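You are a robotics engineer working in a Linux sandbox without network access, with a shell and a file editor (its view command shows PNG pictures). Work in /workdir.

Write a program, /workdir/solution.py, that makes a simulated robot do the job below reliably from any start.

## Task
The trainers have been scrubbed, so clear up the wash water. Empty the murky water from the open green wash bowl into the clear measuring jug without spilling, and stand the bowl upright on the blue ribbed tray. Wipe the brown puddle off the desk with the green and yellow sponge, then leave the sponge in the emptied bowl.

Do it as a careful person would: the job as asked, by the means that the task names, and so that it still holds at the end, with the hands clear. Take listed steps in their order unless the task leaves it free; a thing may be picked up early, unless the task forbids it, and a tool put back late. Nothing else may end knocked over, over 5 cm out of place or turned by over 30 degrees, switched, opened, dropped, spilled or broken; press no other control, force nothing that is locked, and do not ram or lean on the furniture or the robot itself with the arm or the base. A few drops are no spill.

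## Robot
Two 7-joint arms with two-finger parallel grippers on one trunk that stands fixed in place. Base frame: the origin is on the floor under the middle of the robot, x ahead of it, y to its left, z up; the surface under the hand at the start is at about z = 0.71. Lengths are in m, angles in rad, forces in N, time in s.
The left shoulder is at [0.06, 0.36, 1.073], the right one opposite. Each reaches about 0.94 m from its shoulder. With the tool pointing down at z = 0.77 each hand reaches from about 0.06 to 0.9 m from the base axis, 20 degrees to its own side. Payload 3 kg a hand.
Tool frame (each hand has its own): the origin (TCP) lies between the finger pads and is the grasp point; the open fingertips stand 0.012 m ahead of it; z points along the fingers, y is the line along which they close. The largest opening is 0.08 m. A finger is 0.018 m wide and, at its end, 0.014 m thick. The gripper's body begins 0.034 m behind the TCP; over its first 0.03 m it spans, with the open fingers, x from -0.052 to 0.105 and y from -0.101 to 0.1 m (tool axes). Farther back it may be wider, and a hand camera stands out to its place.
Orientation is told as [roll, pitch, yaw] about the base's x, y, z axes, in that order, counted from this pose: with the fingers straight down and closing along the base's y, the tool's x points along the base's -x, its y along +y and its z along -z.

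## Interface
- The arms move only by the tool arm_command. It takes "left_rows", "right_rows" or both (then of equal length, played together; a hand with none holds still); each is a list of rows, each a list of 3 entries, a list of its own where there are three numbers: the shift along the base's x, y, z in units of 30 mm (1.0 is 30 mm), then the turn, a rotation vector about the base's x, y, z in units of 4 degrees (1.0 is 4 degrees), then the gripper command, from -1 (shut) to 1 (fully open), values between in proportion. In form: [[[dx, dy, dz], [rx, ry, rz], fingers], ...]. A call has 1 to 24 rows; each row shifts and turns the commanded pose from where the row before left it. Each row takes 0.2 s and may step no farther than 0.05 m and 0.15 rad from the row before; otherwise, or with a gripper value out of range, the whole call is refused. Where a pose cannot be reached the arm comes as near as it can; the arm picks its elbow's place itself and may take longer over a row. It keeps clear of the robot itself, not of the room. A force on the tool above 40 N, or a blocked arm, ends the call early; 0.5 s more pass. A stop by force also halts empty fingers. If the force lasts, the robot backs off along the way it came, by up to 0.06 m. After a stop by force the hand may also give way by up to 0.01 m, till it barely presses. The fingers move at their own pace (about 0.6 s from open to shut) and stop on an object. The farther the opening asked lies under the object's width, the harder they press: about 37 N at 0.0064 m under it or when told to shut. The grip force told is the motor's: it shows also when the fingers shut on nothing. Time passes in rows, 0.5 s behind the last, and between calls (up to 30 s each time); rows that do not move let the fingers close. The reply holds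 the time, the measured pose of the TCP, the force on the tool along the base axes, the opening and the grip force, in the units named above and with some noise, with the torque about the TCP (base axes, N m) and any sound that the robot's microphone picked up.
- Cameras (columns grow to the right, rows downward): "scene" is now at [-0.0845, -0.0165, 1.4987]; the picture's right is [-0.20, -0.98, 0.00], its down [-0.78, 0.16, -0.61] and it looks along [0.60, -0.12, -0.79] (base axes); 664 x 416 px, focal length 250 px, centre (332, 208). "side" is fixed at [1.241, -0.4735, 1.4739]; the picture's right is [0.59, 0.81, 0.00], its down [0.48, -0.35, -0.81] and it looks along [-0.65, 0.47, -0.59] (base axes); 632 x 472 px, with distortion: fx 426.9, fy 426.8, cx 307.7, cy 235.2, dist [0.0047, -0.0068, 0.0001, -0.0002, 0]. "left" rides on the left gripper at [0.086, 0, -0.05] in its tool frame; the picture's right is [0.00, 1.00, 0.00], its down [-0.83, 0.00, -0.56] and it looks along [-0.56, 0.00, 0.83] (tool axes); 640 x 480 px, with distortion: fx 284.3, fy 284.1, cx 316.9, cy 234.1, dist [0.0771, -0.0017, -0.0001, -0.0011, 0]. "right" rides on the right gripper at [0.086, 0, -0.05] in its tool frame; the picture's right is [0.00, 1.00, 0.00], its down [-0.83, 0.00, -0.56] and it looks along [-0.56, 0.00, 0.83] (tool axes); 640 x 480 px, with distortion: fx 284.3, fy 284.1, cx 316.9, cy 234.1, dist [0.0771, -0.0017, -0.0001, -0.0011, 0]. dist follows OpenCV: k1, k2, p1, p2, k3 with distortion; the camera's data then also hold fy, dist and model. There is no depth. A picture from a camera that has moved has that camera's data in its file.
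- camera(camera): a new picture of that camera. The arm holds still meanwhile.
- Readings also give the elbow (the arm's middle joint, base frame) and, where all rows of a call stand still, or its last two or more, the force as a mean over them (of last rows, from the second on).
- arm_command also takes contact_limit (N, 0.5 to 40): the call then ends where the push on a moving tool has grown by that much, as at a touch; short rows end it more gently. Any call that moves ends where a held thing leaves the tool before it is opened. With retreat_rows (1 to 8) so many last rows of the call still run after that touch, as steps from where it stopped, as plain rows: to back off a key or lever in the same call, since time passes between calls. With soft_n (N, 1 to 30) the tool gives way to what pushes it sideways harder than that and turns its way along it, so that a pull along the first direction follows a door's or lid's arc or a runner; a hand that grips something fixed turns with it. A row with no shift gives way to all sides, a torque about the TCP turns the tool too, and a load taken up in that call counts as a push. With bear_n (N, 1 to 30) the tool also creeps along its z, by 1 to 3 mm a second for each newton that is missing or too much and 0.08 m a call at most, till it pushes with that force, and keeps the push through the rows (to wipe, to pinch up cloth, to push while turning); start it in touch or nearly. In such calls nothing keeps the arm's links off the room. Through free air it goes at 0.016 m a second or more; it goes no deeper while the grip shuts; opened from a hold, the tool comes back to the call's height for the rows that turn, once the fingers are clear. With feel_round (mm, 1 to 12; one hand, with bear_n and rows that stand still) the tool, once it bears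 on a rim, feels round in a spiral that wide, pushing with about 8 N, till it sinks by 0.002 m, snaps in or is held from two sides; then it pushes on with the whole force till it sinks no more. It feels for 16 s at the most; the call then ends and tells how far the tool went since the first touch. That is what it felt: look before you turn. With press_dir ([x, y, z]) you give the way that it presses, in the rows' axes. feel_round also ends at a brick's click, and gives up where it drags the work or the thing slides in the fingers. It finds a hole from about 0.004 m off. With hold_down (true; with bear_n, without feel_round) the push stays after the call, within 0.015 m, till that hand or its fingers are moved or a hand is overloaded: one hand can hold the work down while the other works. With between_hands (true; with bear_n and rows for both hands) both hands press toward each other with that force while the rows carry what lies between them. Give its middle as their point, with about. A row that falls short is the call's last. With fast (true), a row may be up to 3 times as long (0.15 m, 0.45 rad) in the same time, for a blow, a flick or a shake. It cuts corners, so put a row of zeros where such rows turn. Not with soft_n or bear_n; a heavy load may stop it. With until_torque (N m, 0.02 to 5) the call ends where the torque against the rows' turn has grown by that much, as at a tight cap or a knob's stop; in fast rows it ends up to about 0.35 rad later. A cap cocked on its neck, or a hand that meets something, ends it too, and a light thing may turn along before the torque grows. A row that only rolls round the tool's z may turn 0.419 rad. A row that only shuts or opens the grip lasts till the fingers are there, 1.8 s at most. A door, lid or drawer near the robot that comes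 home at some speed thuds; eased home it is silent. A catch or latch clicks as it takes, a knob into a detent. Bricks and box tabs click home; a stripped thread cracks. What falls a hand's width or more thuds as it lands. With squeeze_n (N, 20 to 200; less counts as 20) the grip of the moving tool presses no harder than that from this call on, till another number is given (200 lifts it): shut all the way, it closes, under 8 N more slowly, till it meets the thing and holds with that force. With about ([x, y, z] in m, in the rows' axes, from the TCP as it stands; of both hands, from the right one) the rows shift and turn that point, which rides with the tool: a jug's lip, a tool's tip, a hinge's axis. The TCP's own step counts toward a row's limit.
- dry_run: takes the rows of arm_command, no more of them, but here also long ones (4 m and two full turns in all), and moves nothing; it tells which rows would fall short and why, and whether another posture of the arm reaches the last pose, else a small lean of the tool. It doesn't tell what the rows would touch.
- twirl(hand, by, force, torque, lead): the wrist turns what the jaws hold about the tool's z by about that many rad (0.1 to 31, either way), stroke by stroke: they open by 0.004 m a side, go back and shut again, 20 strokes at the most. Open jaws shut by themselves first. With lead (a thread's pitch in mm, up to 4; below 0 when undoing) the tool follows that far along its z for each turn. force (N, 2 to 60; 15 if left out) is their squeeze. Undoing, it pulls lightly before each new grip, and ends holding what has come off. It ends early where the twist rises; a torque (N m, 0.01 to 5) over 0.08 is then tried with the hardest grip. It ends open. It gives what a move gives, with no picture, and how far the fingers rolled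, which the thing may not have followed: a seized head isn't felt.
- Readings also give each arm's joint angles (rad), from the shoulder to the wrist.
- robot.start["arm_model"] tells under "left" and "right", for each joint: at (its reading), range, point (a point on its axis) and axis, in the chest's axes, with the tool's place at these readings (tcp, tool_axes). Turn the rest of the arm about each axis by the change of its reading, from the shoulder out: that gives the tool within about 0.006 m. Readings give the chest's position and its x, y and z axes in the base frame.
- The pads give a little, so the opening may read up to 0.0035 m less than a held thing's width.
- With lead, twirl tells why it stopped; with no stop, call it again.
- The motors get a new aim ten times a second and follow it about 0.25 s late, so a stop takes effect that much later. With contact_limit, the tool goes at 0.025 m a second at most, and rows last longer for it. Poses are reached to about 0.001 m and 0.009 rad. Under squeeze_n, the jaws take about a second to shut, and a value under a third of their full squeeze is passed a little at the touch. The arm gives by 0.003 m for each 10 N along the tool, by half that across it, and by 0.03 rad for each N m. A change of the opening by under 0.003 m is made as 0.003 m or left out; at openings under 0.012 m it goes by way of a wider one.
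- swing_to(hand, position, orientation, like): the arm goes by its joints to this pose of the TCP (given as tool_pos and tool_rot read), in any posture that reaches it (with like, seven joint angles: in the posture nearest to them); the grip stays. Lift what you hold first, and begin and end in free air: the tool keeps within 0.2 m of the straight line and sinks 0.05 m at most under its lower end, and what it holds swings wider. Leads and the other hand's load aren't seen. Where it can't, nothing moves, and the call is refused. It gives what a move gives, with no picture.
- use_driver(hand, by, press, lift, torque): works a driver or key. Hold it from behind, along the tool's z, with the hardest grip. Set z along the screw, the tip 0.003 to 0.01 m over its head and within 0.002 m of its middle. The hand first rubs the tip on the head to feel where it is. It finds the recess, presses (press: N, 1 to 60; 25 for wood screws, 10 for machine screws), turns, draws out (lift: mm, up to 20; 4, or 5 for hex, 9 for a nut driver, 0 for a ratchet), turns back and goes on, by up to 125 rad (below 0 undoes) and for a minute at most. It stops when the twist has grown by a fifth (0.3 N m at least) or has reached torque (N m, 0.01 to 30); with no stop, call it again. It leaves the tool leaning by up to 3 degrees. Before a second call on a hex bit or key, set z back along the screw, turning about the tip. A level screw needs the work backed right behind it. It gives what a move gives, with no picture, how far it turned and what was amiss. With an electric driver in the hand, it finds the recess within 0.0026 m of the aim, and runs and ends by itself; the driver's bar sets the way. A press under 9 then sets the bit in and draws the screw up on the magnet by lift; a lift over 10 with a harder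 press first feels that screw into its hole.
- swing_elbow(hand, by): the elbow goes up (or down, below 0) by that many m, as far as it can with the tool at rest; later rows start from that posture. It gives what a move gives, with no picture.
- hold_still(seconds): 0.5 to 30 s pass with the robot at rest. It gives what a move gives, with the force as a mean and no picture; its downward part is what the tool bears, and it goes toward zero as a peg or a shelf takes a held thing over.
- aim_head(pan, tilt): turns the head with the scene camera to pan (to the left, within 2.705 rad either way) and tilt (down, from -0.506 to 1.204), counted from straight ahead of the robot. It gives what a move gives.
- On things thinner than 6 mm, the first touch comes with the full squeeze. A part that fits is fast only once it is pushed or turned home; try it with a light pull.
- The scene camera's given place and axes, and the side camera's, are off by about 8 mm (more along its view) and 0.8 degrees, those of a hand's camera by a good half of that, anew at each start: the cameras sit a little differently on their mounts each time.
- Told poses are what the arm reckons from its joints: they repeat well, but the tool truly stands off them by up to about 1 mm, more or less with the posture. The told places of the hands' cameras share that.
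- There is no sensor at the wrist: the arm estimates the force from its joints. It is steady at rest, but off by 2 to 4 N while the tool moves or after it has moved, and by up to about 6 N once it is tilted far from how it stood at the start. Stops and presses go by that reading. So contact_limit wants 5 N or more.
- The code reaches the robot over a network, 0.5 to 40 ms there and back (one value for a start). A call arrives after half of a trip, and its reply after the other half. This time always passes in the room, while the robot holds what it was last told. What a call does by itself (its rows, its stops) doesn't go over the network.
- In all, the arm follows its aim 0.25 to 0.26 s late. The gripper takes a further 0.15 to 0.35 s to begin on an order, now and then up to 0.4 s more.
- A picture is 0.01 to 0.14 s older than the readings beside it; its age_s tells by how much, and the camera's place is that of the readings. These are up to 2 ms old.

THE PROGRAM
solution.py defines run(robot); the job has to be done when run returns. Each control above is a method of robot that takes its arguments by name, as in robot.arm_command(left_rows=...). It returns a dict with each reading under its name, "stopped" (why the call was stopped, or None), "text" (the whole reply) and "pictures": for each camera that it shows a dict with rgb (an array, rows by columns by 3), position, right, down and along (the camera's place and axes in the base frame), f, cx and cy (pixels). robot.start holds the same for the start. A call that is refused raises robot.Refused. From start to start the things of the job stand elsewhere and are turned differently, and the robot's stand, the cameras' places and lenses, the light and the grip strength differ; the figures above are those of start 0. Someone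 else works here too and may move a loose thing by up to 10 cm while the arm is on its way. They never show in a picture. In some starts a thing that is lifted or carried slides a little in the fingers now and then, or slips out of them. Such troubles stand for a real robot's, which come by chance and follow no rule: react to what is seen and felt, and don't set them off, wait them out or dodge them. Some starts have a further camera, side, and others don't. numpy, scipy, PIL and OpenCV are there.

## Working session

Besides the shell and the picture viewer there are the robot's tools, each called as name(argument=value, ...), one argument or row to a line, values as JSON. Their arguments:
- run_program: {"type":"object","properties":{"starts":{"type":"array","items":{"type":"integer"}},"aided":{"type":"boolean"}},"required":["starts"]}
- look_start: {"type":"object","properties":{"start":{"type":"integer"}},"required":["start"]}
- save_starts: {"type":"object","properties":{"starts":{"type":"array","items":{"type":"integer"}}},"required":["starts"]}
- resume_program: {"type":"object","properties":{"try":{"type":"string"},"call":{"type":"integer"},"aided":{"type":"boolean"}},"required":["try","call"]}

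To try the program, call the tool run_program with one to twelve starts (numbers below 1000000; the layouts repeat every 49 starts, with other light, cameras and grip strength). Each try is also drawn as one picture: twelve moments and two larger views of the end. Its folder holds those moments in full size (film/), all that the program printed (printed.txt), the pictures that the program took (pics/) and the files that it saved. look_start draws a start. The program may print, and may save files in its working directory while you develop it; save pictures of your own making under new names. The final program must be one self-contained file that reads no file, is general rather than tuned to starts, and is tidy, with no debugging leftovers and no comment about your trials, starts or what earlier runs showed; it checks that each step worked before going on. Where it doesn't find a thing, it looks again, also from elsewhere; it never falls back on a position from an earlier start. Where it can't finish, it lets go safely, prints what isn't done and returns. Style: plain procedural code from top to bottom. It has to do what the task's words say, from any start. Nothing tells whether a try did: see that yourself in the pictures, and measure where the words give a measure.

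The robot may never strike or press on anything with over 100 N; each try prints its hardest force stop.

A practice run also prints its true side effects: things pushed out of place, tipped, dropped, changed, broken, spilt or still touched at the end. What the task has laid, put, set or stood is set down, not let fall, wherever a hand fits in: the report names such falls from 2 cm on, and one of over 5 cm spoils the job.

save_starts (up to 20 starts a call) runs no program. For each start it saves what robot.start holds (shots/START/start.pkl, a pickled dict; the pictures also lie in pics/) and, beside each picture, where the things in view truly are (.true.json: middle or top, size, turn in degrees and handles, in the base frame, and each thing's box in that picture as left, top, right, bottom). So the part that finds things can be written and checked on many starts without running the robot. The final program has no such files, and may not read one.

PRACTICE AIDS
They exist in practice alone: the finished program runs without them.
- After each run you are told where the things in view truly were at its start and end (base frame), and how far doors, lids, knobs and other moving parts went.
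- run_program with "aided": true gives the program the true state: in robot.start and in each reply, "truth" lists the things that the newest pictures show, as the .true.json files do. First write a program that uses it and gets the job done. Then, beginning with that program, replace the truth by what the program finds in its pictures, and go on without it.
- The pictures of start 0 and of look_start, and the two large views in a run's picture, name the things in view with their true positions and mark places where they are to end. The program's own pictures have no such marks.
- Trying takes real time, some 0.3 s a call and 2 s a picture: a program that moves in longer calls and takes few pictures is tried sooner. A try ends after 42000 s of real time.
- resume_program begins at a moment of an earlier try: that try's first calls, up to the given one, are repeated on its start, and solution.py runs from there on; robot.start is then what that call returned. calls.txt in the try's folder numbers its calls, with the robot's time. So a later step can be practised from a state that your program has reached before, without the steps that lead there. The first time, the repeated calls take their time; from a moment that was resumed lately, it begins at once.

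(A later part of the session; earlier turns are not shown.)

```bash
cd /workdir && ls runs | tail -20 && ls runs/024_start120 && cat runs/024_start120/printed.txt | head -60 && echo ---- && cat runs/024_start120/log.txt | cut -c1-220 | head -150
```

```text
023_start120
023_start124
023_start125
023_start126
023_start127
023_start128
023_start129
023_start130
023_start131
023_start132
024_start114
024_start116
024_start120
024_start131
024_start133
024_start134
024_start135
024_start136
024_start137
024_start62
calls.txt
dev.pkl
film
film.png
log.txt
pics
printed.txt
solution.py
The bowl slipped out of the fingers; water may have been spilt
Not done: emptying the bowl into the jug, standing the bowl on the tray, wiping up the puddle, leaving the sponge in the bowl; the bowl could not be taken
----
== survey 0.0
 extend 1 0.0s 1.27 [ 0.07 -0.63 -0.19  2.45 -0.12  1.31 -0.84]
  play right 10  t 3.6 [0.4198, -0.4203, 1.1497] [0.0, -0.0, 45.0] F [0.9, 1.0, 2.2] T [0.12, 0.24, 0.02] w 0.0801 0.0 q [0.07, -0.63, -0.19, 2.45, -0.11, 1.31, -0.84]  
 extend 1 0.0s 0.78 [ 0.09 -0.39  0.    2.33 -0.03  0.95  0.1 ]
  play left 5  t 5.2 [0.5397, 0.3198, 1.1598] [-0.0, -15.0, -0.0] F [0.5, -0.3, -0.6] T [-0.1, 0.16, 0.05] w 0.0801 0.0 q [0.09, -0.4, 0.0, 2.33, -0.02, 0.95, 0.1]  
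LOOK 0 left views_from 5.2
 extend 1 0.0s 0.2 [ 0.11 -0.32  0.08  2.2  -0.03  1.    0.2 ]
  play left 3  t 6.3 [0.5602, 0.2668, 1.1797] [0.0, -15.0, 0.0] F [0.9, -0.4, -0.2] T [-0.01, 0.28, 0.22] w 0.0801 0.0 q [0.11, -0.31, 0.08, 2.2, -0.04, 1.0, 0.22]  
LOOK 1 left views_from 6.3
 extend 1 0.0s 0.53 [ 0.12 -0.22  0.06  2.09  0.06  1.5   0.17]
  play left 7  t 8.3 [0.4898, 0.2668, 1.1402] [-0.0, 14.0, -0.0] F [-0.8, 0.6, 0.5] T [-0.19, -0.13, 0.17] w 0.0801 0.1 q [0.13, -0.22, 0.06, 2.1, 0.06, 1.5, 0.17]  
LOOK 2 left views_from 8.3
 extend 1 0.0s 0.19 [ 0.08 -0.31  0.    2.21  0.02  1.48  0.08]
  play left 3  t 9.4 [0.4648, 0.3208, 1.1298] [-0.0, 14.0, -0.0] F [0.0, -1.1, 0.4] T [0.05, 0.2, 0.18] w 0.0801 0.0 q [0.08, -0.31, 0.0, 2.22, 0.02, 1.48, 0.08]  
LOOK 3 left views_from 9.4
 extend 1 0.0s 0.78 [ 0.19  0.01  0.16  2.25 -0.    0.88  0.35]
  play left 9  t 11.8 [0.5497, 0.1799, 0.9999] [0.0, 0.0, 0.0] F [-1.2, -0.8, 1.2] T [0.03, 0.18, 0.07] w 0.0801 0.1 q [0.19, 0.01, 0.16, 2.25, -0.0, 0.89, 0.36]  
LOOK 4 left views_from 11.8
 extend 1 0.0s 1.67 [ 0.1   0.11  0.16  2.12 -0.02  0.91 -1.3 ]
  play left 20  t 16.3 [0.5997, 0.2194, 1.0004] [-0.0, -0.0, -90.0] F [-1.4, -0.5, 1.1] T [0.1, -0.13, 0.1] w 0.0801 0.1 q [0.1, 0.11, 0.16, 2.12, -0.02, 0.92, -1.3]  
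LOOK 5 left views_from 16.3
 extend 1 0.0s 1.37 [ 0.04  0.24  0.28  1.84 -0.07  1.07 -2.62]
  play left 17  t 20.2 [0.6508, 0.1806, 1.0393] [-0.0, -0.0, -170.0] F [-0.2, 1.3, 0.3] T [-0.12, 0.15, 0.18] w 0.0801 0.1 q [0.04, 0.25, 0.28, 1.84, -0.08, 1.07, -2.62]  
LOOK 6 left views_from 20.2
 extend 1 0.0s 2.01 [-0.32 -0.62  0.13  2.45  0.08  1.31 -1.02]
  play left 14  t 23.6 [0.5356, 0.3004, 1.0953] [0.0, -0.0, -107.0] F [0.6, -0.3, 0.1] T [-0.03, 0.1, -0.06] w 0.0801 0.2 q [-0.06, -0.23, 0.18, 2.26, 0.04, 1.11, -1.78]  
  play left 14  t 26.9 [0.4189, 0.4187, 1.1496] [0.0, 0.0, -45.0] F [0.6, -0.3, -0.1] T [0.07, 0.14, 0.2] w 0.0801 0.0 q [-0.3, -0.62, 0.12, 2.46, 0.07, 1.31, -1.02]  
 extend 1 0.0s 1.07 [-0.   -0.39  0.08  2.33  0.01  0.95  0.07]
  play right 10  t 30.2 [0.5399, -0.319, 1.1601] [-0.0, -15.0, 0.0] F [1.6, 1.7, 0.9] T [-0.36, 0.01, 0.1] w 0.0801 0.0 q [-0.0, -0.4, 0.09, 2.33, 0.01, 0.95, 0.08]  
LOOK 7 right views_from 30.2
 extend 1 0.0s 0.2 [ 0.02 -0.32  0.16  2.2   0.    1.    0.18]
  play right 3  t 31.3 [0.5595, -0.2675, 1.18] [0.0, -15.0, -0.0] F [0.6, -0.4, -1.0] T [-0.14, -0.02, -0.06] w 0.0801 0.1 q [0.02, -0.32, 0.16, 2.2, 0.0, 1.0, 0.18]  
LOOK 8 right views_from 31.3
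 extend 1 0.1s 0.54 [ 0.04 -0.22  0.14  2.09  0.07  1.51  0.16]
  play right 7  t 33.3 [0.4904, -0.2669, 1.1404] [0.0, 14.0, 0.0] F [1.7, 0.8, 0.5] T [-0.03, 0.3, 0.14] w 0.0801 0.1 q [0.04, -0.22, 0.14, 2.09, 0.07, 1.51, 0.15]  
LOOK 9 right views_from 33.3
 extend 1 0.1s 0.2 [-0.   -0.31  0.08  2.21  0.04  1.48  0.06]
  play right 3  t 34.4 [0.4651, -0.3202, 1.1298] [-0.0, 14.0, -0.0] F [1.0, 0.6, 0.7] T [-0.03, 0.3, 0.05] w 0.0801 0.1 q [-0.0, -0.31, 0.08, 2.21, 0.04, 1.48, 0.07]  
LOOK 10 right views_from 34.4
 extend 1 0.1s 0.79 [ 0.11  0.01  0.25  2.25 -0.    0.88  0.35]
  play right 9  t 36.8 [0.5501, -0.1801, 0.9995] [-0.0, 0.0, 0.0] F [0.7, 0.2, 0.1] T [0.0, -0.09, -0.03] w 0.0801 0.1 q [0.11, 0.01, 0.25, 2.25, -0.01, 0.88, 0.36]  
LOOK 11 right views_from 36.8
 extend 1 0.0s 1.66 [ 0.02  0.11  0.24  2.12 -0.03  0.91 -1.29]
  play right 19  t 41.1 [0.601, -0.2202, 0.9997] [0.0, 0.0, 90.0] F [1.0, 1.3, 1.0] T [-0.23, 0.21, 0.12] w 0.0801 0.1 q [0.02, 0.12, 0.24, 2.12, -0.04, 0.91, -1.3]  
LOOK 12 right views_from 41.1
 extend 1 0.1s 1.36 [-0.03  0.25  0.36  1.84 -0.1   1.07 -2.61]
  play right 17  t 45.0 [0.6496, -0.1798, 1.0393] [0.0, -0.0, 170.0] F [1.5, 0.7, 0.4] T [-0.1, 0.09, -0.15] w 0.0801 0.0 q [-0.03, 0.25, 0.36, 1.84, -0.1, 1.08, -2.61]  
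LOOK 13 right views_from 45.0
 extend 1 0.0s 1.99 [-0.39 -0.63  0.18  2.45  0.11  1.31 -1.06]
  play right 14  t 48.4 [0.5342, -0.3005, 1.0957] [0.0, -0.0, 107.0] F [1.2, 1.9, 0.4] T [-0.07, 0.35, -0.07] w 0.0801 0.2 q [-0.14, -0.23, 0.24, 2.26, 0.07, 1.11, -1.8]  
  play right 14  t 51.7 [0.4204, -0.4194, 1.149] [-0.0, 0.0, 45.0] F [1.3, -0.5, -0.1] T [0.16, 0.42, -0.06] w 0.0801 0.1 q [-0.39, -0.63, 0.19, 2.45, 0.11, 1.31, -1.05]  
   rim score 0.81
 find bowl 12 {'at': [0.8451, 0.2989]}
   rim score 0.56
 find jug 12 {'at': [0.5171, 0.1044]}
   oblong score 0.90
 find tray 12 {'at': [0.3683, -0.1491], 'heading': -90.0}
   oblong score 0.82
 find sponge 12 {'at': [0.6505, -0.3829], 'heading': -70.0}
 brown [(2372, [0.619, -0.155])]
LOOK 14 scene note_head_offsets 51.7
   rim score 0.74
 find bowl 1 {'at': [0.8372, 0.3297]}
   rim score 0.58
 find jug 1 {'at': [0.5165, 0.1277]}
   oblong score 0.97
 find tray 1 {'at': [0.3645, -0.1279], 'heading': -88.0}
   oblong score 0.94
 find sponge 1 {'at': [0.6485, -0.3564], 'heading': -70.0}
== take_bowl 51.7
 extend 12 0.1s 2.64 [-0.17  1.06  0.17  1.22  0.1   0.82  0.16]
 extend 30 0.2s 3.93 [-0.18  0.78  0.18  1.24  0.11  1.07  0.21]
 extend 600 2.6s 5.32 [-0.17  0.55  0.46  1.65 -0.08  1.16 -0.76]
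 extend 60 0.2s 8.35 [ 0.47  0.34  0.51  2.17 -1.46  1.84  0.94]
 extend 15 0.0s 2.08 [-0.07  0.85  0.16  1.67 -0.31  0.41 -1.28]
 extend 30 0.1s 3.43 [-0.13  0.53  0.25  1.72 -0.22  0.69 -1.34]
 extend 600 1.4s 6.04 [-0.32 -0.08  0.41  2.5   0.39  0.73 -3.35]
 extend 60 0.2s 9.87 [ 0.44  0.78  0.58  1.51 -1.16  2.43 -2.13]
  play left 18  t 63.7 [0.8103, 0.4072, 0.9407] [-13.0, -0.0, 18.0] F [0.5, -0.2, 1.0] T [0.02, 0.11, 0.07] w 0.0479 0.1 q [-0.23, 0.75, 0.17, 1.32, 0.12, 1.03, 0.15]  
  play left 4  t 65.0 [0.8165, 0.3873, 0.8548] [-13.0, 0.0, 18.0] F [-0.1, 0.6, -0.2] T [-0.08, -0.02, 0.28] w 0.0479 0.0 q [-0.2, 0.89, 0.17, 1.3, 0.12, 0.91, 0.15]  
LOOK 15 left take_bowl 65.0
   rim score 0.71
 find bowl 1 {'at': [0.8443, 0.2999]}
LOOK 16 scene seen_by_head 65.0
   rim score 0.57
 find jug 1 {'at': [0.5166, 0.1276]}
  play left 3  t 66.2 [0.8174, 0.3804, 0.8186] [-13.0, 0.0, 18.0] F [0.5, -0.5, 0.1] T [0.06, 0.15, 0.16] w 0.0479 0.1 q [-0.18, 0.96, 0.16, 1.28, 0.12, 0.86, 0.15]  
  play left 23 {'contact_limit': 6} t 71.3 [0.8225, 0.3709, 0.7752] [-13.0, 0.0, 18.0] F [0.6, 0.1, 0.1] T [-0.01, 0.22, 0.14] w 0.0479 0.1 q [-0.16, 1.06, 0.15, 1.22, 0.11, 0.82, 0.16]  
  play left 5  t 73.6 [0.8228, 0.3718, 0.7759] [-13.0, -0.0, 18.0] F [0.4, 0.2, 1.9] T [-0.6, -0.04, 0.15] w 0.0031 37.2 q [-0.16, 1.06, 0.16, 1.22, 0.12, 0.82, 0.15]  
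LOOK 17 left lift_bowl 73.6
 rim_in_fingers slide 2 roll -1.5
  play left 3  t 74.7 [0.8206, 0.3716, 0.8071] [-13.0, 0.0, 18.0] F [2.9, -2.5, -0.3] T [-0.11, -0.11, 0.42] w 0.0042 38.0 q [-0.16, 0.99, 0.16, 1.26, 0.11, 0.85, 0.16]  
== recover 76.4
  play left 5  t 78.3 [0.8213, 0.3708, 0.8787] [-13.0, 0.0, 18.0] F [-0.2, 0.2, -0.2] T [-0.04, 0.11, 0.14] w 0.0476 0.0 q [-0.16, 0.87, 0.16, 1.27, 0.12, 0.95, 0.19]  
  play left 6  t 80.0 [0.8216, 0.3708, 0.9602] [-13.0, 0.0, 18.0] F [-0.7, -0.1, -0.7] T [-0.08, 0.07, -0.02] w 0.0476 0.0 q [-0.17, 0.77, 0.16, 1.24, 0.12, 1.09, 0.21]  
== look_again 80.0
 extend 1 0.0s 1.66 [-0.14 -0.4   0.2   2.33  0.08  0.95  0.02]
  play left 14  t 83.4 [0.5402, 0.3198, 1.1596] [-0.0, -15.0, 0.0] F [-0.2, -0.4, 1.8] T [0.04, 0.25, 0.09] w 0.0795 0.1 q [-0.12, -0.4, 0.19, 2.33, 0.08, 0.94, 0.03]  
LOOK 18 left views_from 83.4
 extend 1 0.0s 0.21 [-0.1  -0.33  0.27  2.2   0.05  1.    0.14]
  play left 3  t 84.5 [0.5597, 0.2667, 1.1799] [0.0, -15.0, -0.0] F [-0.2, 0.9, 0.0] T [-0.08, 0.23, 0.06] w 0.0795 0.2 q [-0.1, -0.33, 0.27, 2.2, 0.04, 1.0, 0.15]  
LOOK 19 left views_from 84.5
 extend 1 0.0s 0.53 [-0.09 -0.23  0.26  2.09  0.09  1.51  0.14]
  play left 7  t 86.5 [0.4897, 0.267, 1.1401] [-0.0, 14.0, 0.0] F [0.9, 0.2, 0.6] T [0.03, 0.21, 0.22] w 0.0795 0.0 q [-0.09, -0.23, 0.26, 2.1, 0.1, 1.5, 0.14]  
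LOOK 20 left views_from 86.5
 extend 1 0.0s 0.2 [-0.13 -0.32  0.19  2.21  0.07  1.49  0.03]
  play left 3  t 87.6 [0.4652, 0.3202, 1.1301] [-0.0, 14.0, 0.0] F [-0.4, 0.0, 0.6] T [-0.04, 0.07, 0.18] w 0.0795 0.0 q [-0.12, -0.32, 0.18, 2.22, 0.07, 1.48, 0.03]  
LOOK 21 left views_from 87.6
 extend 1 0.0s 1.07 [-0.06 -0.62 -0.09  2.45 -0.05  1.31 -0.9 ]
  play left 10  t 90.2 [0.4199, 0.4197, 1.1499] [0.0, 0.0, -45.0] F [-0.2, -0.4, 0.7] T [0.09, 0.04, 0.02] w 0.0795 0.1 q [-0.08, -0.62, -0.07, 2.45, -0.04, 1.31, -0.91]  
   rim score 0.30
 find bowl 4 {'at': [0.7198, 0.2074]}
   rim score 0.55
 find jug 4 {'at': [0.5169, 0.1045]}
== take_bowl 90.2
 extend 4 0.0s 5.16 [-0.    0.65  0.16  2.05  0.2   0.28  0.66]
 extend 19 0.0s 13.51 [-0.09  0.21  0.14  2.17  0.23  0.61  0.6 ]
 extend 241 0.4s 19.72 [-0.02  0.7   0.45  1.38 -0.17  1.31 -0.98]
 extend 60 0.1s 23.9 [ 0.42 -0.03  0.39  2.61 -2.07  1.25  1.1 ]
 extend 5 0.0s 5.98 [ 0.19  0.65 -0.02  2.03  0.49  0.32 -2.69]
 extend 30 0.0s 14.36 [ 0.21  0.22 -0.17  2.16  0.34  0.63 -2.62]
 extend 504 0.7s 21.87 [ 0.69  0.84 -0.28  1.1   0.2   1.46  1.47]
 extend 60 0.1s 27.35 [ 0.77 -0.13 -0.43  2.7   2.52  1.05 -1.3 ]
  play left 19  t 96.9 [0.6435, 0.2922, 0.9414] [-13.0, 0.0, 42.0] F [0.4, 0.0, -1.1] T [-0.14, 0.11, 0.02] w 0.0476 0.0 q [-0.04, 0.22, 0.14, 2.19, 0.22, 0.58, 0.65]  
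  play left 4  t 98.2 [0.6575, 0.2762, 0.8535] [-13.0, 0.0, 42.0] F [0.4, 0.4, 0.5] T [0.03, -0.02, 0.07] w 0.0476 0.1 q [-0.01, 0.44, 0.14, 2.14, 0.22, 0.41, 0.64]  
LOOK 22 left take_bowl 98.2
   rim score 0.24
 find bowl 1 None
LOOK 23 scene seen_by_head 98.2
   rim score 0.62
 find jug 1 {'at': [0.5159, 0.129]}
  play left 3  t 99.4 [0.6573, 0.2763, 0.8536] [-13.0, 0.0, 42.0] F [0.3, 0.1, 0.6] T [0.01, 0.01, 0.07] w 0.0476 0.1 q [-0.02, 0.44, 0.15, 2.14, 0.24, 0.39, 0.63]  
  play left 6  t 101.1 [0.644, 0.292, 0.9415] [-13.0, 0.0, 42.0] F [-0.3, -1.0, -1.4] T [0.06, 0.17, 0.17] w 0.0476 0.1 q [-0.04, 0.23, 0.13, 2.19, 0.22, 0.57, 0.65]  
== look_again 101.1
 extend 1 0.0s 0.98 [-0.02 -0.4   0.1   2.33  0.02  0.95  0.07]
  play left 10  t 103.6 [0.5402, 0.3204, 1.1599] [-0.0, -15.0, 0.0] F [-1.3, -0.6, -1.0] T [0.1, 0.03, 0.03] w 0.0795 0.1 q [-0.01, -0.4, 0.09, 2.33, 0.02, 0.94, 0.07]  
LOOK 24 left views_from 103.6
 extend 1 0.0s 0.2 [ 0.01 -0.32  0.17  2.2   0.01  1.    0.17]
  play left 3  t 104.8 [0.5601, 0.2669, 1.1797] [0.0, -15.0, -0.0] F [-0.5, 0.3, -0.3] T [-0.06, 0.05, 0.28] w 0.0795 0.1 q [0.01, -0.32, 0.17, 2.2, 0.0, 1.0, 0.18]  
LOOK 25 left views_from 104.8
 extend 1 0.0s 0.54 [ 0.02 -0.22  0.15  2.09  0.07  1.51  0.16]
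  play left 7  t 106.7 [0.4899, 0.2666, 1.14] [0.0, 14.0, -0.0] F [-0.5, 0.4, 1.4] T [0.01, -0.02, 0.15] w 0.0795 0.2 q [0.03, -0.22, 0.15, 2.09, 0.07, 1.51, 0.16]  
LOOK 26 left views_from 106.7
 extend 1 0.0s 0.2 [-0.01 -0.31  0.09  2.21  0.04  1.48  0.06]
  play left 3  t 107.8 [0.4647, 0.3204, 1.1304] [-0.0, 14.0, -0.0] F [-0.1, -0.3, 0.3] T [-0.05, 0.04, 0.2] w 0.0795 0.0 q [-0.01, -0.32, 0.09, 2.22, 0.05, 1.48, 0.06]  
LOOK 27 left views_from 107.8
 extend 1 0.0s 1.05 [ 0.04 -0.62 -0.17  2.45 -0.1   1.31 -0.86]
  play left 10  t 110.4 [0.4202, 0.4193, 1.1491] [-0.0, 0.0, -45.0] F [-0.8, -0.6, 0.9] T [0.07, 0.07, 0.04] w 0.0795 0.0 q [0.01, -0.62, -0.14, 2.45, -0.09, 1.31, -0.86]  
   rim score 0.31
 find bowl 4 {'at': [0.6767, 0.2239]}
```

```bash
cd /workdir && cat src/60_bowl.py src/90_run.py
```

```text
# ---------------------------------------------------------------- the bowl
# The bowl's frame lies in the middle of its rim; its x points to the pouring lip, opposite the fingers.

GRIP_DEPTH, RIM_OPENING = 0.024, 0.048
POUR_TILTS = np.linspace(22, 96, 25)[1:]


def rim_grip(side):
    """The tool's pose in the bowl's frame: fingers along the wall, the camera to one side or the other."""
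    rotation = turn("y", -BOWL_FLARE) @ turn("z", 90 * side) @ FINGERS_DOWN
    return pose([0.002 - BOWL_RADIUS, 0, 0] + GRIP_DEPTH * rotation[:, 2], rotation)


def bowl_in_hand(grip):
    return placed(np.linalg.inv(grip), BOWL_POINTS)


def pouring_pose(job, aim, tilt):
    """The bowl with its lip just past the jug's middle and all of it a little above the jug's rim.

    aim holds the direction of the pour and how far round the rim the lip lies from the bowl's x."""
    rotation, angle = turn("z", aim[0]) @ turn("y", tilt), np.radians(tilt)
    under_lip = np.max(BOWL_WALL[:, 1] * np.cos(angle) - (BOWL_RADIUS - BOWL_WALL[:, 0]) * np.sin(angle))
    lip = at_height(job["jug"]["at"], DESK + JUG_HEIGHT + 0.012 + under_lip)
    lip += np.interp(tilt, [45, 75], [0.016, 0.0]) * heading(aim[0])
    return pose(lip - BOWL_RADIUS * rotation[:, 0], rotation @ turn("z", -aim[1]))


def ways_to_pour(job, field, ways, grip):
    """Adds a pose beside the jug that leaves it in the head's sight, and the pour from there."""
    sight = np.degrees(np.arctan2(job["jug"]["at"][1], job["jug"]["at"][0] + 0.08))
    aims, besides, tips = [], [], []
    for off in range(-160, 181, 20):
        for lip in (0, -30, 30, -60, 60):
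            aims.append((sight + off, lip))
            beside = pose(0.02 * UP - 0.05 * heading(sight + off)) @ pouring_pose(job, aims[-1], 0) @ grip
            besides.append((3 * ramp(abs(off), 80, 40) + 3 * ramp(abs(off), 60, 40) + (lip / 20) ** 2, [beside]))
            tips.append([(0, [pouring_pose(job, aims[-1], tilt) @ grip for tilt in (0, 50, 102)])])
    ways = extend(job, "left", field, ways, lambda _: besides, bowl_in_hand(grip), keep=600)
    ways = [dict(way, aim=aims[way["choice"]]) for way in ways]
    return extend(job, "left", field, ways, lambda way: tips[way["choice"]])


def ways_to_lift(job, field, ways, grip):
    """Adds the lift to the height of the pour: straight up, unless something hangs over the bowl."""
    steps = [(0, np.zeros(3), 0.11)] + [(cost, size * heading(angle), low) for angle in (110, 180, 250)
                                        for size in (0.06, 0.12) for cost, low in ((1, 0.11), (4, 0.03))]

    def lifts(way):
        hold = way["poses"][-1]
        return [(cost, [raised(hold, 0.03), raised(hold, low), pose(aside + (low + 0.03) * UP) @ hold,
                        pose(aside + (JUG_HEIGHT + 0.032) * UP) @ hold]) for cost, aside, low in steps]

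    return extend(job, "left", field, ways, lifts, bowl_in_hand(grip), keep=30)


def plan_grip(job, spacing):
    """The best grip on the rim from which the bowl can also be lifted and, if it is full, poured out."""
    field, best = obstacles(job, "left"), []
    rim = at_height(job["bowl"]["at"], floor_under(job, job["bowl"]["at"]) + BOWL_HEIGHT)
    for grip in (rim_grip(1), rim_grip(-1)):
        holds = [pose(rim, turn("z", direction)) @ grip for direction in range(-156, 157, spacing)]
        ways = extend(job, "left", field, way_from_here(job, "left"),
                      lambda _: [(0, [hold @ pose(-0.17 * UP), hold @ pose(-0.08 * UP), hold]) for hold in holds])
        ways = ways_to_lift(job, field, ways, grip)
        if not job["poured"]:
            ways = ways_to_pour(job, field, ways, grip)
        best += [dict(way, grip=grip) for way in ways[:1]]
    return min(best, key=lambda way: way["cost"], default=None)


def rim_in_fingers(job, view):
    """How the held bowl lies off the meant grip, as its rim shows in the hand's camera: a pose in the tool's frame."""
    tool = tool_pose(job, "left")
    rim = placed(np.linalg.inv(job["meant grip"]), round_points([(BOWL_RADIUS - 0.0015, -0.001)], 180))
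    along_v, along_u = np.gradient(blur(np.log(view["rgb"] + 20.0), 1.5), axis=(0, 1))
    edges = ((along_u + 1j * along_v) ** 2).sum(2)
    edges *= shrink(view["clear"], 3) / (np.abs(edges) + 0.015 ** 2)
    edges = blur(edges.real, 5) + 1j * blur(edges.imag, 5)
    slides, rolls = np.mgrid[-0.008:0.0281:0.001, -12:12.1:1.5].reshape(2, -1)
    shifts = pose(slides[:, None] * UP, turn("y", rolls[:, None]))
    pixels = project(view, placed(tool @ shifts, rim)) @ [1, 1j]
    across = 1j * (np.roll(pixels, -1, 1) - np.roll(pixels, 1, 1))
    fit = ndimage.map_coordinates(edges, [pixels.imag, pixels.real], order=1) * np.exp(-2j * np.angle(across))
    scores = (fit.real * np.minimum(np.abs(across), 20)).sum(1) * (1 - (rolls / 30) ** 2)
    return shifts[scores.argmax()]


def note_grip(job, view):
    """Allows for the bowl having slid in the fingers since they shut; tells whether that changes the grip."""
    slid = rim_in_fingers(job, view) @ np.linalg.inv(job["rim at first"])
    grip = job["meant grip"] @ np.linalg.inv(slid)
    shift, twist = step_between(job["grip"], grip)
    changed = np.linalg.norm(shift) > 0.0025 or np.linalg.norm(twist) > 0.05
    if changed:
        job["grip"] = grip
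    return changed


def set_bowl_down(job, bowl):
    """Lowers the bowl to this pose till it stands, lets go and draws the hand out."""
    stand = bowl @ job["grip"]
    go(job, "left", [raised(stand, 0.02)], CAREFUL)
    creep(job, "left", raised(stand, -0.012))
    job["bowl"] = {"at": (tool_pose(job, "left") @ np.linalg.inv(job["grip"]))[:2, 3]}
    release(job, "left", RIM_OPENING)
    go(job, "left", [tool_pose(job, "left") @ pose(-0.08 * UP)], CAREFUL)


def pinch_rim(job, hold):
    """Slips the fingers over the bowl's wall and shuts them; tells whether they hold it."""
    go(job, "left", [hold @ pose(-0.045 * UP)], CAREFUL)
    if creep(job, "left", hold):
        return False
    set_fingers(job, "left", SHUT)
    if grips_something(job, "left") and job["now"]["left_grip_width"] < 0.012:
        return True
    set_fingers(job, "left", RIM_OPENING)
    return False


def lift_bowl(job, grip, hold, lift, slide_allowed):
    """Lifts the pinched bowl; sets it down again if it slides far in the fingers. Tells whether it is held."""
    job["meant grip"] = job["grip"] = grip
    job["rim at first"] = rim_in_fingers(job, look(job, "left"))
    job["way back"]["left"] = [hold, *lift]
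    go(job, "left", lift, STEADY)
    note_grip(job, look(job, "left"))
    if np.linalg.norm(step_between(grip, job["grip"])[0]) < slide_allowed:
        return True
    print("The bowl slid in the fingers" + ("" if job["poured"] else "; water may have been spilt"))
    go(job, "left", lift[-2:0:-1], STEADY)
    set_bowl_down(job, hold @ np.linalg.inv(grip))
    return False


def take_bowl(job):
    for attempt in range(5):
        way = plan_grip(job, 12) or plan_grip(job, 4)
        if way:
            high, above = way["poses"][1:3]
            job["opening"]["left"] = RIM_OPENING
            go(job, "left", [high, above])
            seen, jug = find_again(job, "bowl", [look(job, "left")]), seen_by_head(job, "jug")
            jug_moved = jug and apart(jug["at"], job["jug"]["at"]) > 0.015
            if seen and apart(seen["at"], job["bowl"]["at"]) < 0.012 and not jug_moved:
                hold, *lift = pose(at_height(seen["at"] - job["bowl"]["at"], 0)) @ np.array(way["poses"][3:8])
                job["bowl"] = seen
                if pinch_rim(job, hold) and lift_bowl(job, way["grip"], hold, lift, 0.01 + 0.005 * attempt):
                    return
            go(job, "left", [above, high], CAREFUL)
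        look_again(job, "left", ("bowl", "jug"))
    raise GiveUp("the bowl could not be taken")


def water_share(job, view):
    """How much of the held bowl's lower wall shows the water's colour in the hand's camera."""
    wall = round_points([(0.068, -0.052), (0.066, -0.058)], 60)
    u, v = project(view, placed(tool_pose(job, "left") @ np.linalg.inv(job["grip"]), wall)).T
    redness, blueness = tints(blur(view["rgb"], 2))
    return ndimage.map_coordinates(1.0 * ((redness > -0.02) & (blueness < -0.35)), [v, u], order=0).mean()


def tilt_bowl(job, aim, tilts):
    poses = [pouring_pose(job, aim, tilt) @ job["grip"] for tilt in tilts]
    stopped = play(job, "left", poses)
    if stopped or np.linalg.norm(step_between(tool_pose(job, "left"), poses[-1])[1]) > 0.15:
        raise GiveUp(f"the bowl could not be tilted ({stopped or 'out of reach'})")


def line_up_with_jug(job):
    """Brings the lip over the jug, tilted short of pouring; gives the aim and the pose beside the jug."""
    hidden = False
    for _ in range(6):
        start = tool_pose(job, "left")
        for way in ways_to_pour(job, obstacles(job, "left"), way_from_here(job, "left"), job["grip"]):
            rows = rows_through(job, "left", way["poses"][1:])
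            if "left hand would fall short" not in job["robot"].dry_run(left_rows=rows):
                break
        else:
            raise GiveUp("the jug is out of reach")
        beside, aim = way["poses"][1], way["aim"]
        go(job, "left", [beside], STEADY)
        seen = seen_by_head(job, "jug")
        if not seen and not hidden:
            go(job, "left", [start], STEADY)
            hidden = not note_place(job, "jug", seen_by_head(job, "jug") or search(job, "jug", "right"), 0.008)
            continue
        if seen and note_place(job, "jug", seen, 0.006):
            continue
        note_grip(job, look(job, "left"))
        go(job, "left", [pouring_pose(job, aim, 0) @ job["grip"]], STEADY)
        tilt_bowl(job, aim, np.linspace(0, 22, 11)[1:])
        seen = seen_by_head(job, "jug")
        if not seen or apart(seen["at"], job["jug"]["at"]) < 0.015:
            if note_grip(job, look(job, "left")):
                go(job, "left", [pouring_pose(job, aim, 22) @ job["grip"]], STEADY)
            return aim, beside
        tilt_bowl(job, aim, np.linspace(22, 0, 11)[1:])
        go(job, "left", [beside], STEADY)
    raise GiveUp("the jug doesn't stay in its place")


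def pour(job):
    """Pours in one brisk sweep, since a slow stream runs down the bowl's wall."""
    for _ in range(2):
        aim, beside = line_up_with_jug(job)
        tilt_bowl(job, aim, POUR_TILTS)
        tilt_bowl(job, aim, np.linspace(96, 102, 4)[1:])
        job["now"] = job["robot"].hold_still(seconds=2.0)
        tilt_bowl(job, aim, np.linspace(102, 0, 25)[1:])
        go(job, "left", [beside], CAREFUL)
        view = look(job, "left")
        note_grip(job, view)
        job["poured"] = water_share(job, view) < 0.1
        if job["poured"]:
            return
    raise GiveUp("water stays in the bowl")


def ways_to_tray(job):
    rim = at_height(job["tray"]["at"], DESK + TRAY_FLOOR + BOWL_HEIGHT)
    places = [rim] + [rim + 0.035 * heading(angle) for angle in range(0, 360, 60)]
    stands = [(40 * apart(place, rim) + 80 * max(0.25 - apart(place, job["puddle"].mean(0)), 0),
               pose(place, turn("z", direction)) @ job["grip"]) for place in places for direction in range(0, 360, 20)]
    level = tool_pose(job, "left")[2, 3]
    spots = [(cost, [raised(stand, level - stand[2, 3]), raised(stand, 0.04), stand]) for cost, stand in stands]
    return extend(job, "left", obstacles(job, "left"), way_from_here(job, "left"), lambda _: spots,
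                  bowl_in_hand(job["grip"]))


def stand_bowl(job):
    for _ in range(4):
        ways = ways_to_tray(job)
        if not ways:
            raise GiveUp("the tray is out of reach")
        above, low, stand = ways[0]["poses"][1:]
        go(job, "left", [above], CAREFUL)
        if not note_place(job, "tray", seen_by_head(job, "tray") or search(job, "tray", "right"), 0.025):
            break
    go(job, "left", [low], CAREFUL)
    bowl = stand @ np.linalg.inv(job["grip"])
    note_grip(job, look(job, "left"))
    set_bowl_down(job, bowl)
    job["head offset"]["bowl"] = job["head offset"]["tray"]
    seen = find_again(job, "bowl", [look(job, "left")])
    go(job, "left", [raised(tool_pose(job, "left"), 0.15)])
    job["opening"]["left"] = OPEN
    park(job, "left")
    job["bowl"] = seen or search(job, "bowl", "left")
    if not on_tray(job, job["bowl"]["at"], 0.06):
        raise GiveUp("the bowl doesn't stand on the tray")


# ---------------------------------------------------------------- the job

def recover(job, hand):
    """After a slip: draws the hand up and out, and notes where to look for the thing."""
    tool = tool_pose(job, hand)
    release(job, hand, RIM_OPENING if hand == "left" else OPEN)
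    go(job, hand, [raised(tool, max(DESK + 0.25 - tool[2, 3], 0.05))], CAREFUL)
    if hand == "left":
        print("The bowl slipped out of the fingers" + ("" if job["poured"] else "; water may have been spilt"))
        job["bowl"] = {"at": (tool @ np.linalg.inv(job["grip"]))[:2, 3]}
        look_again(job, hand, ("bowl", "jug"))
    else:
        job["sponge"], job["sponge fell"] = dict(job["sponge"], at=tool[:2, 3]), True
        park(job, hand)


def put_back(job):
    """Sets what a hand still holds down where it came from, or right below if that fails, and lets go."""
    for hand, (stand, *way) in list(job["way back"].items()):
        try:
            try:
                level = pose(tool_pose(job, hand)[:3, 3], way[-1][:3, :3])
                go(job, hand, [raised(tool_pose(job, hand), 0.08), raised(level, 0.08), *way[::-1], raised(stand, 0.02)], STEADY)
            except GiveUp:
                pass
            here = tool_pose(job, hand)
            creep(job, hand, raised(here, stand[2, 3] - here[2, 3] - 0.003))
        except (Slipped, job["robot"].Refused):
            pass
        release(job, hand, RIM_OPENING if hand == "left" else 0.072)
        glide(job, hand, tool_pose(job, hand) @ pose(-0.12 * UP), CAREFUL)


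def run(robot):
    job = {"robot": robot, "now": robot.start, "opening": {"left": OPEN, "right": OPEN}, "way back": {},
           "mount": {camera: np.zeros(6) for camera in ("scene", "left", "right")}, "clutter": {},
           "poured": False, "sponge fell": False}
    steps = [("emptying the bowl into the jug", "left", take_bowl, pour),
             ("standing the bowl on the tray", "left", take_bowl, stand_bowl),
             ("wiping up the puddle", "right", take_sponge, wipe),
             ("leaving the sponge in the bowl", "right", take_sponge, leave_sponge)]
    try:
        survey(job)
        for _ in range(len(steps) + 6):
            _, hand, take, use = steps[0]
            try:
                if hand not in job["way back"]:
                    take(job)
                use(job)
                steps.pop(0)
            except Slipped:
                recover(job, hand)
                if use is leave_sponge and sponge_is_in_bowl(job, views_from(job, hand, LOOKOUTS[2:3])):
                    steps.pop(0)
            if not steps:
                return
        raise GiveUp("things keep slipping out of the fingers")
    except (GiveUp, robot.Refused) as trouble:
        put_back(job)
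        print(f"Not done: {', '.join(step[0] for step in steps)}; {trouble}")
```

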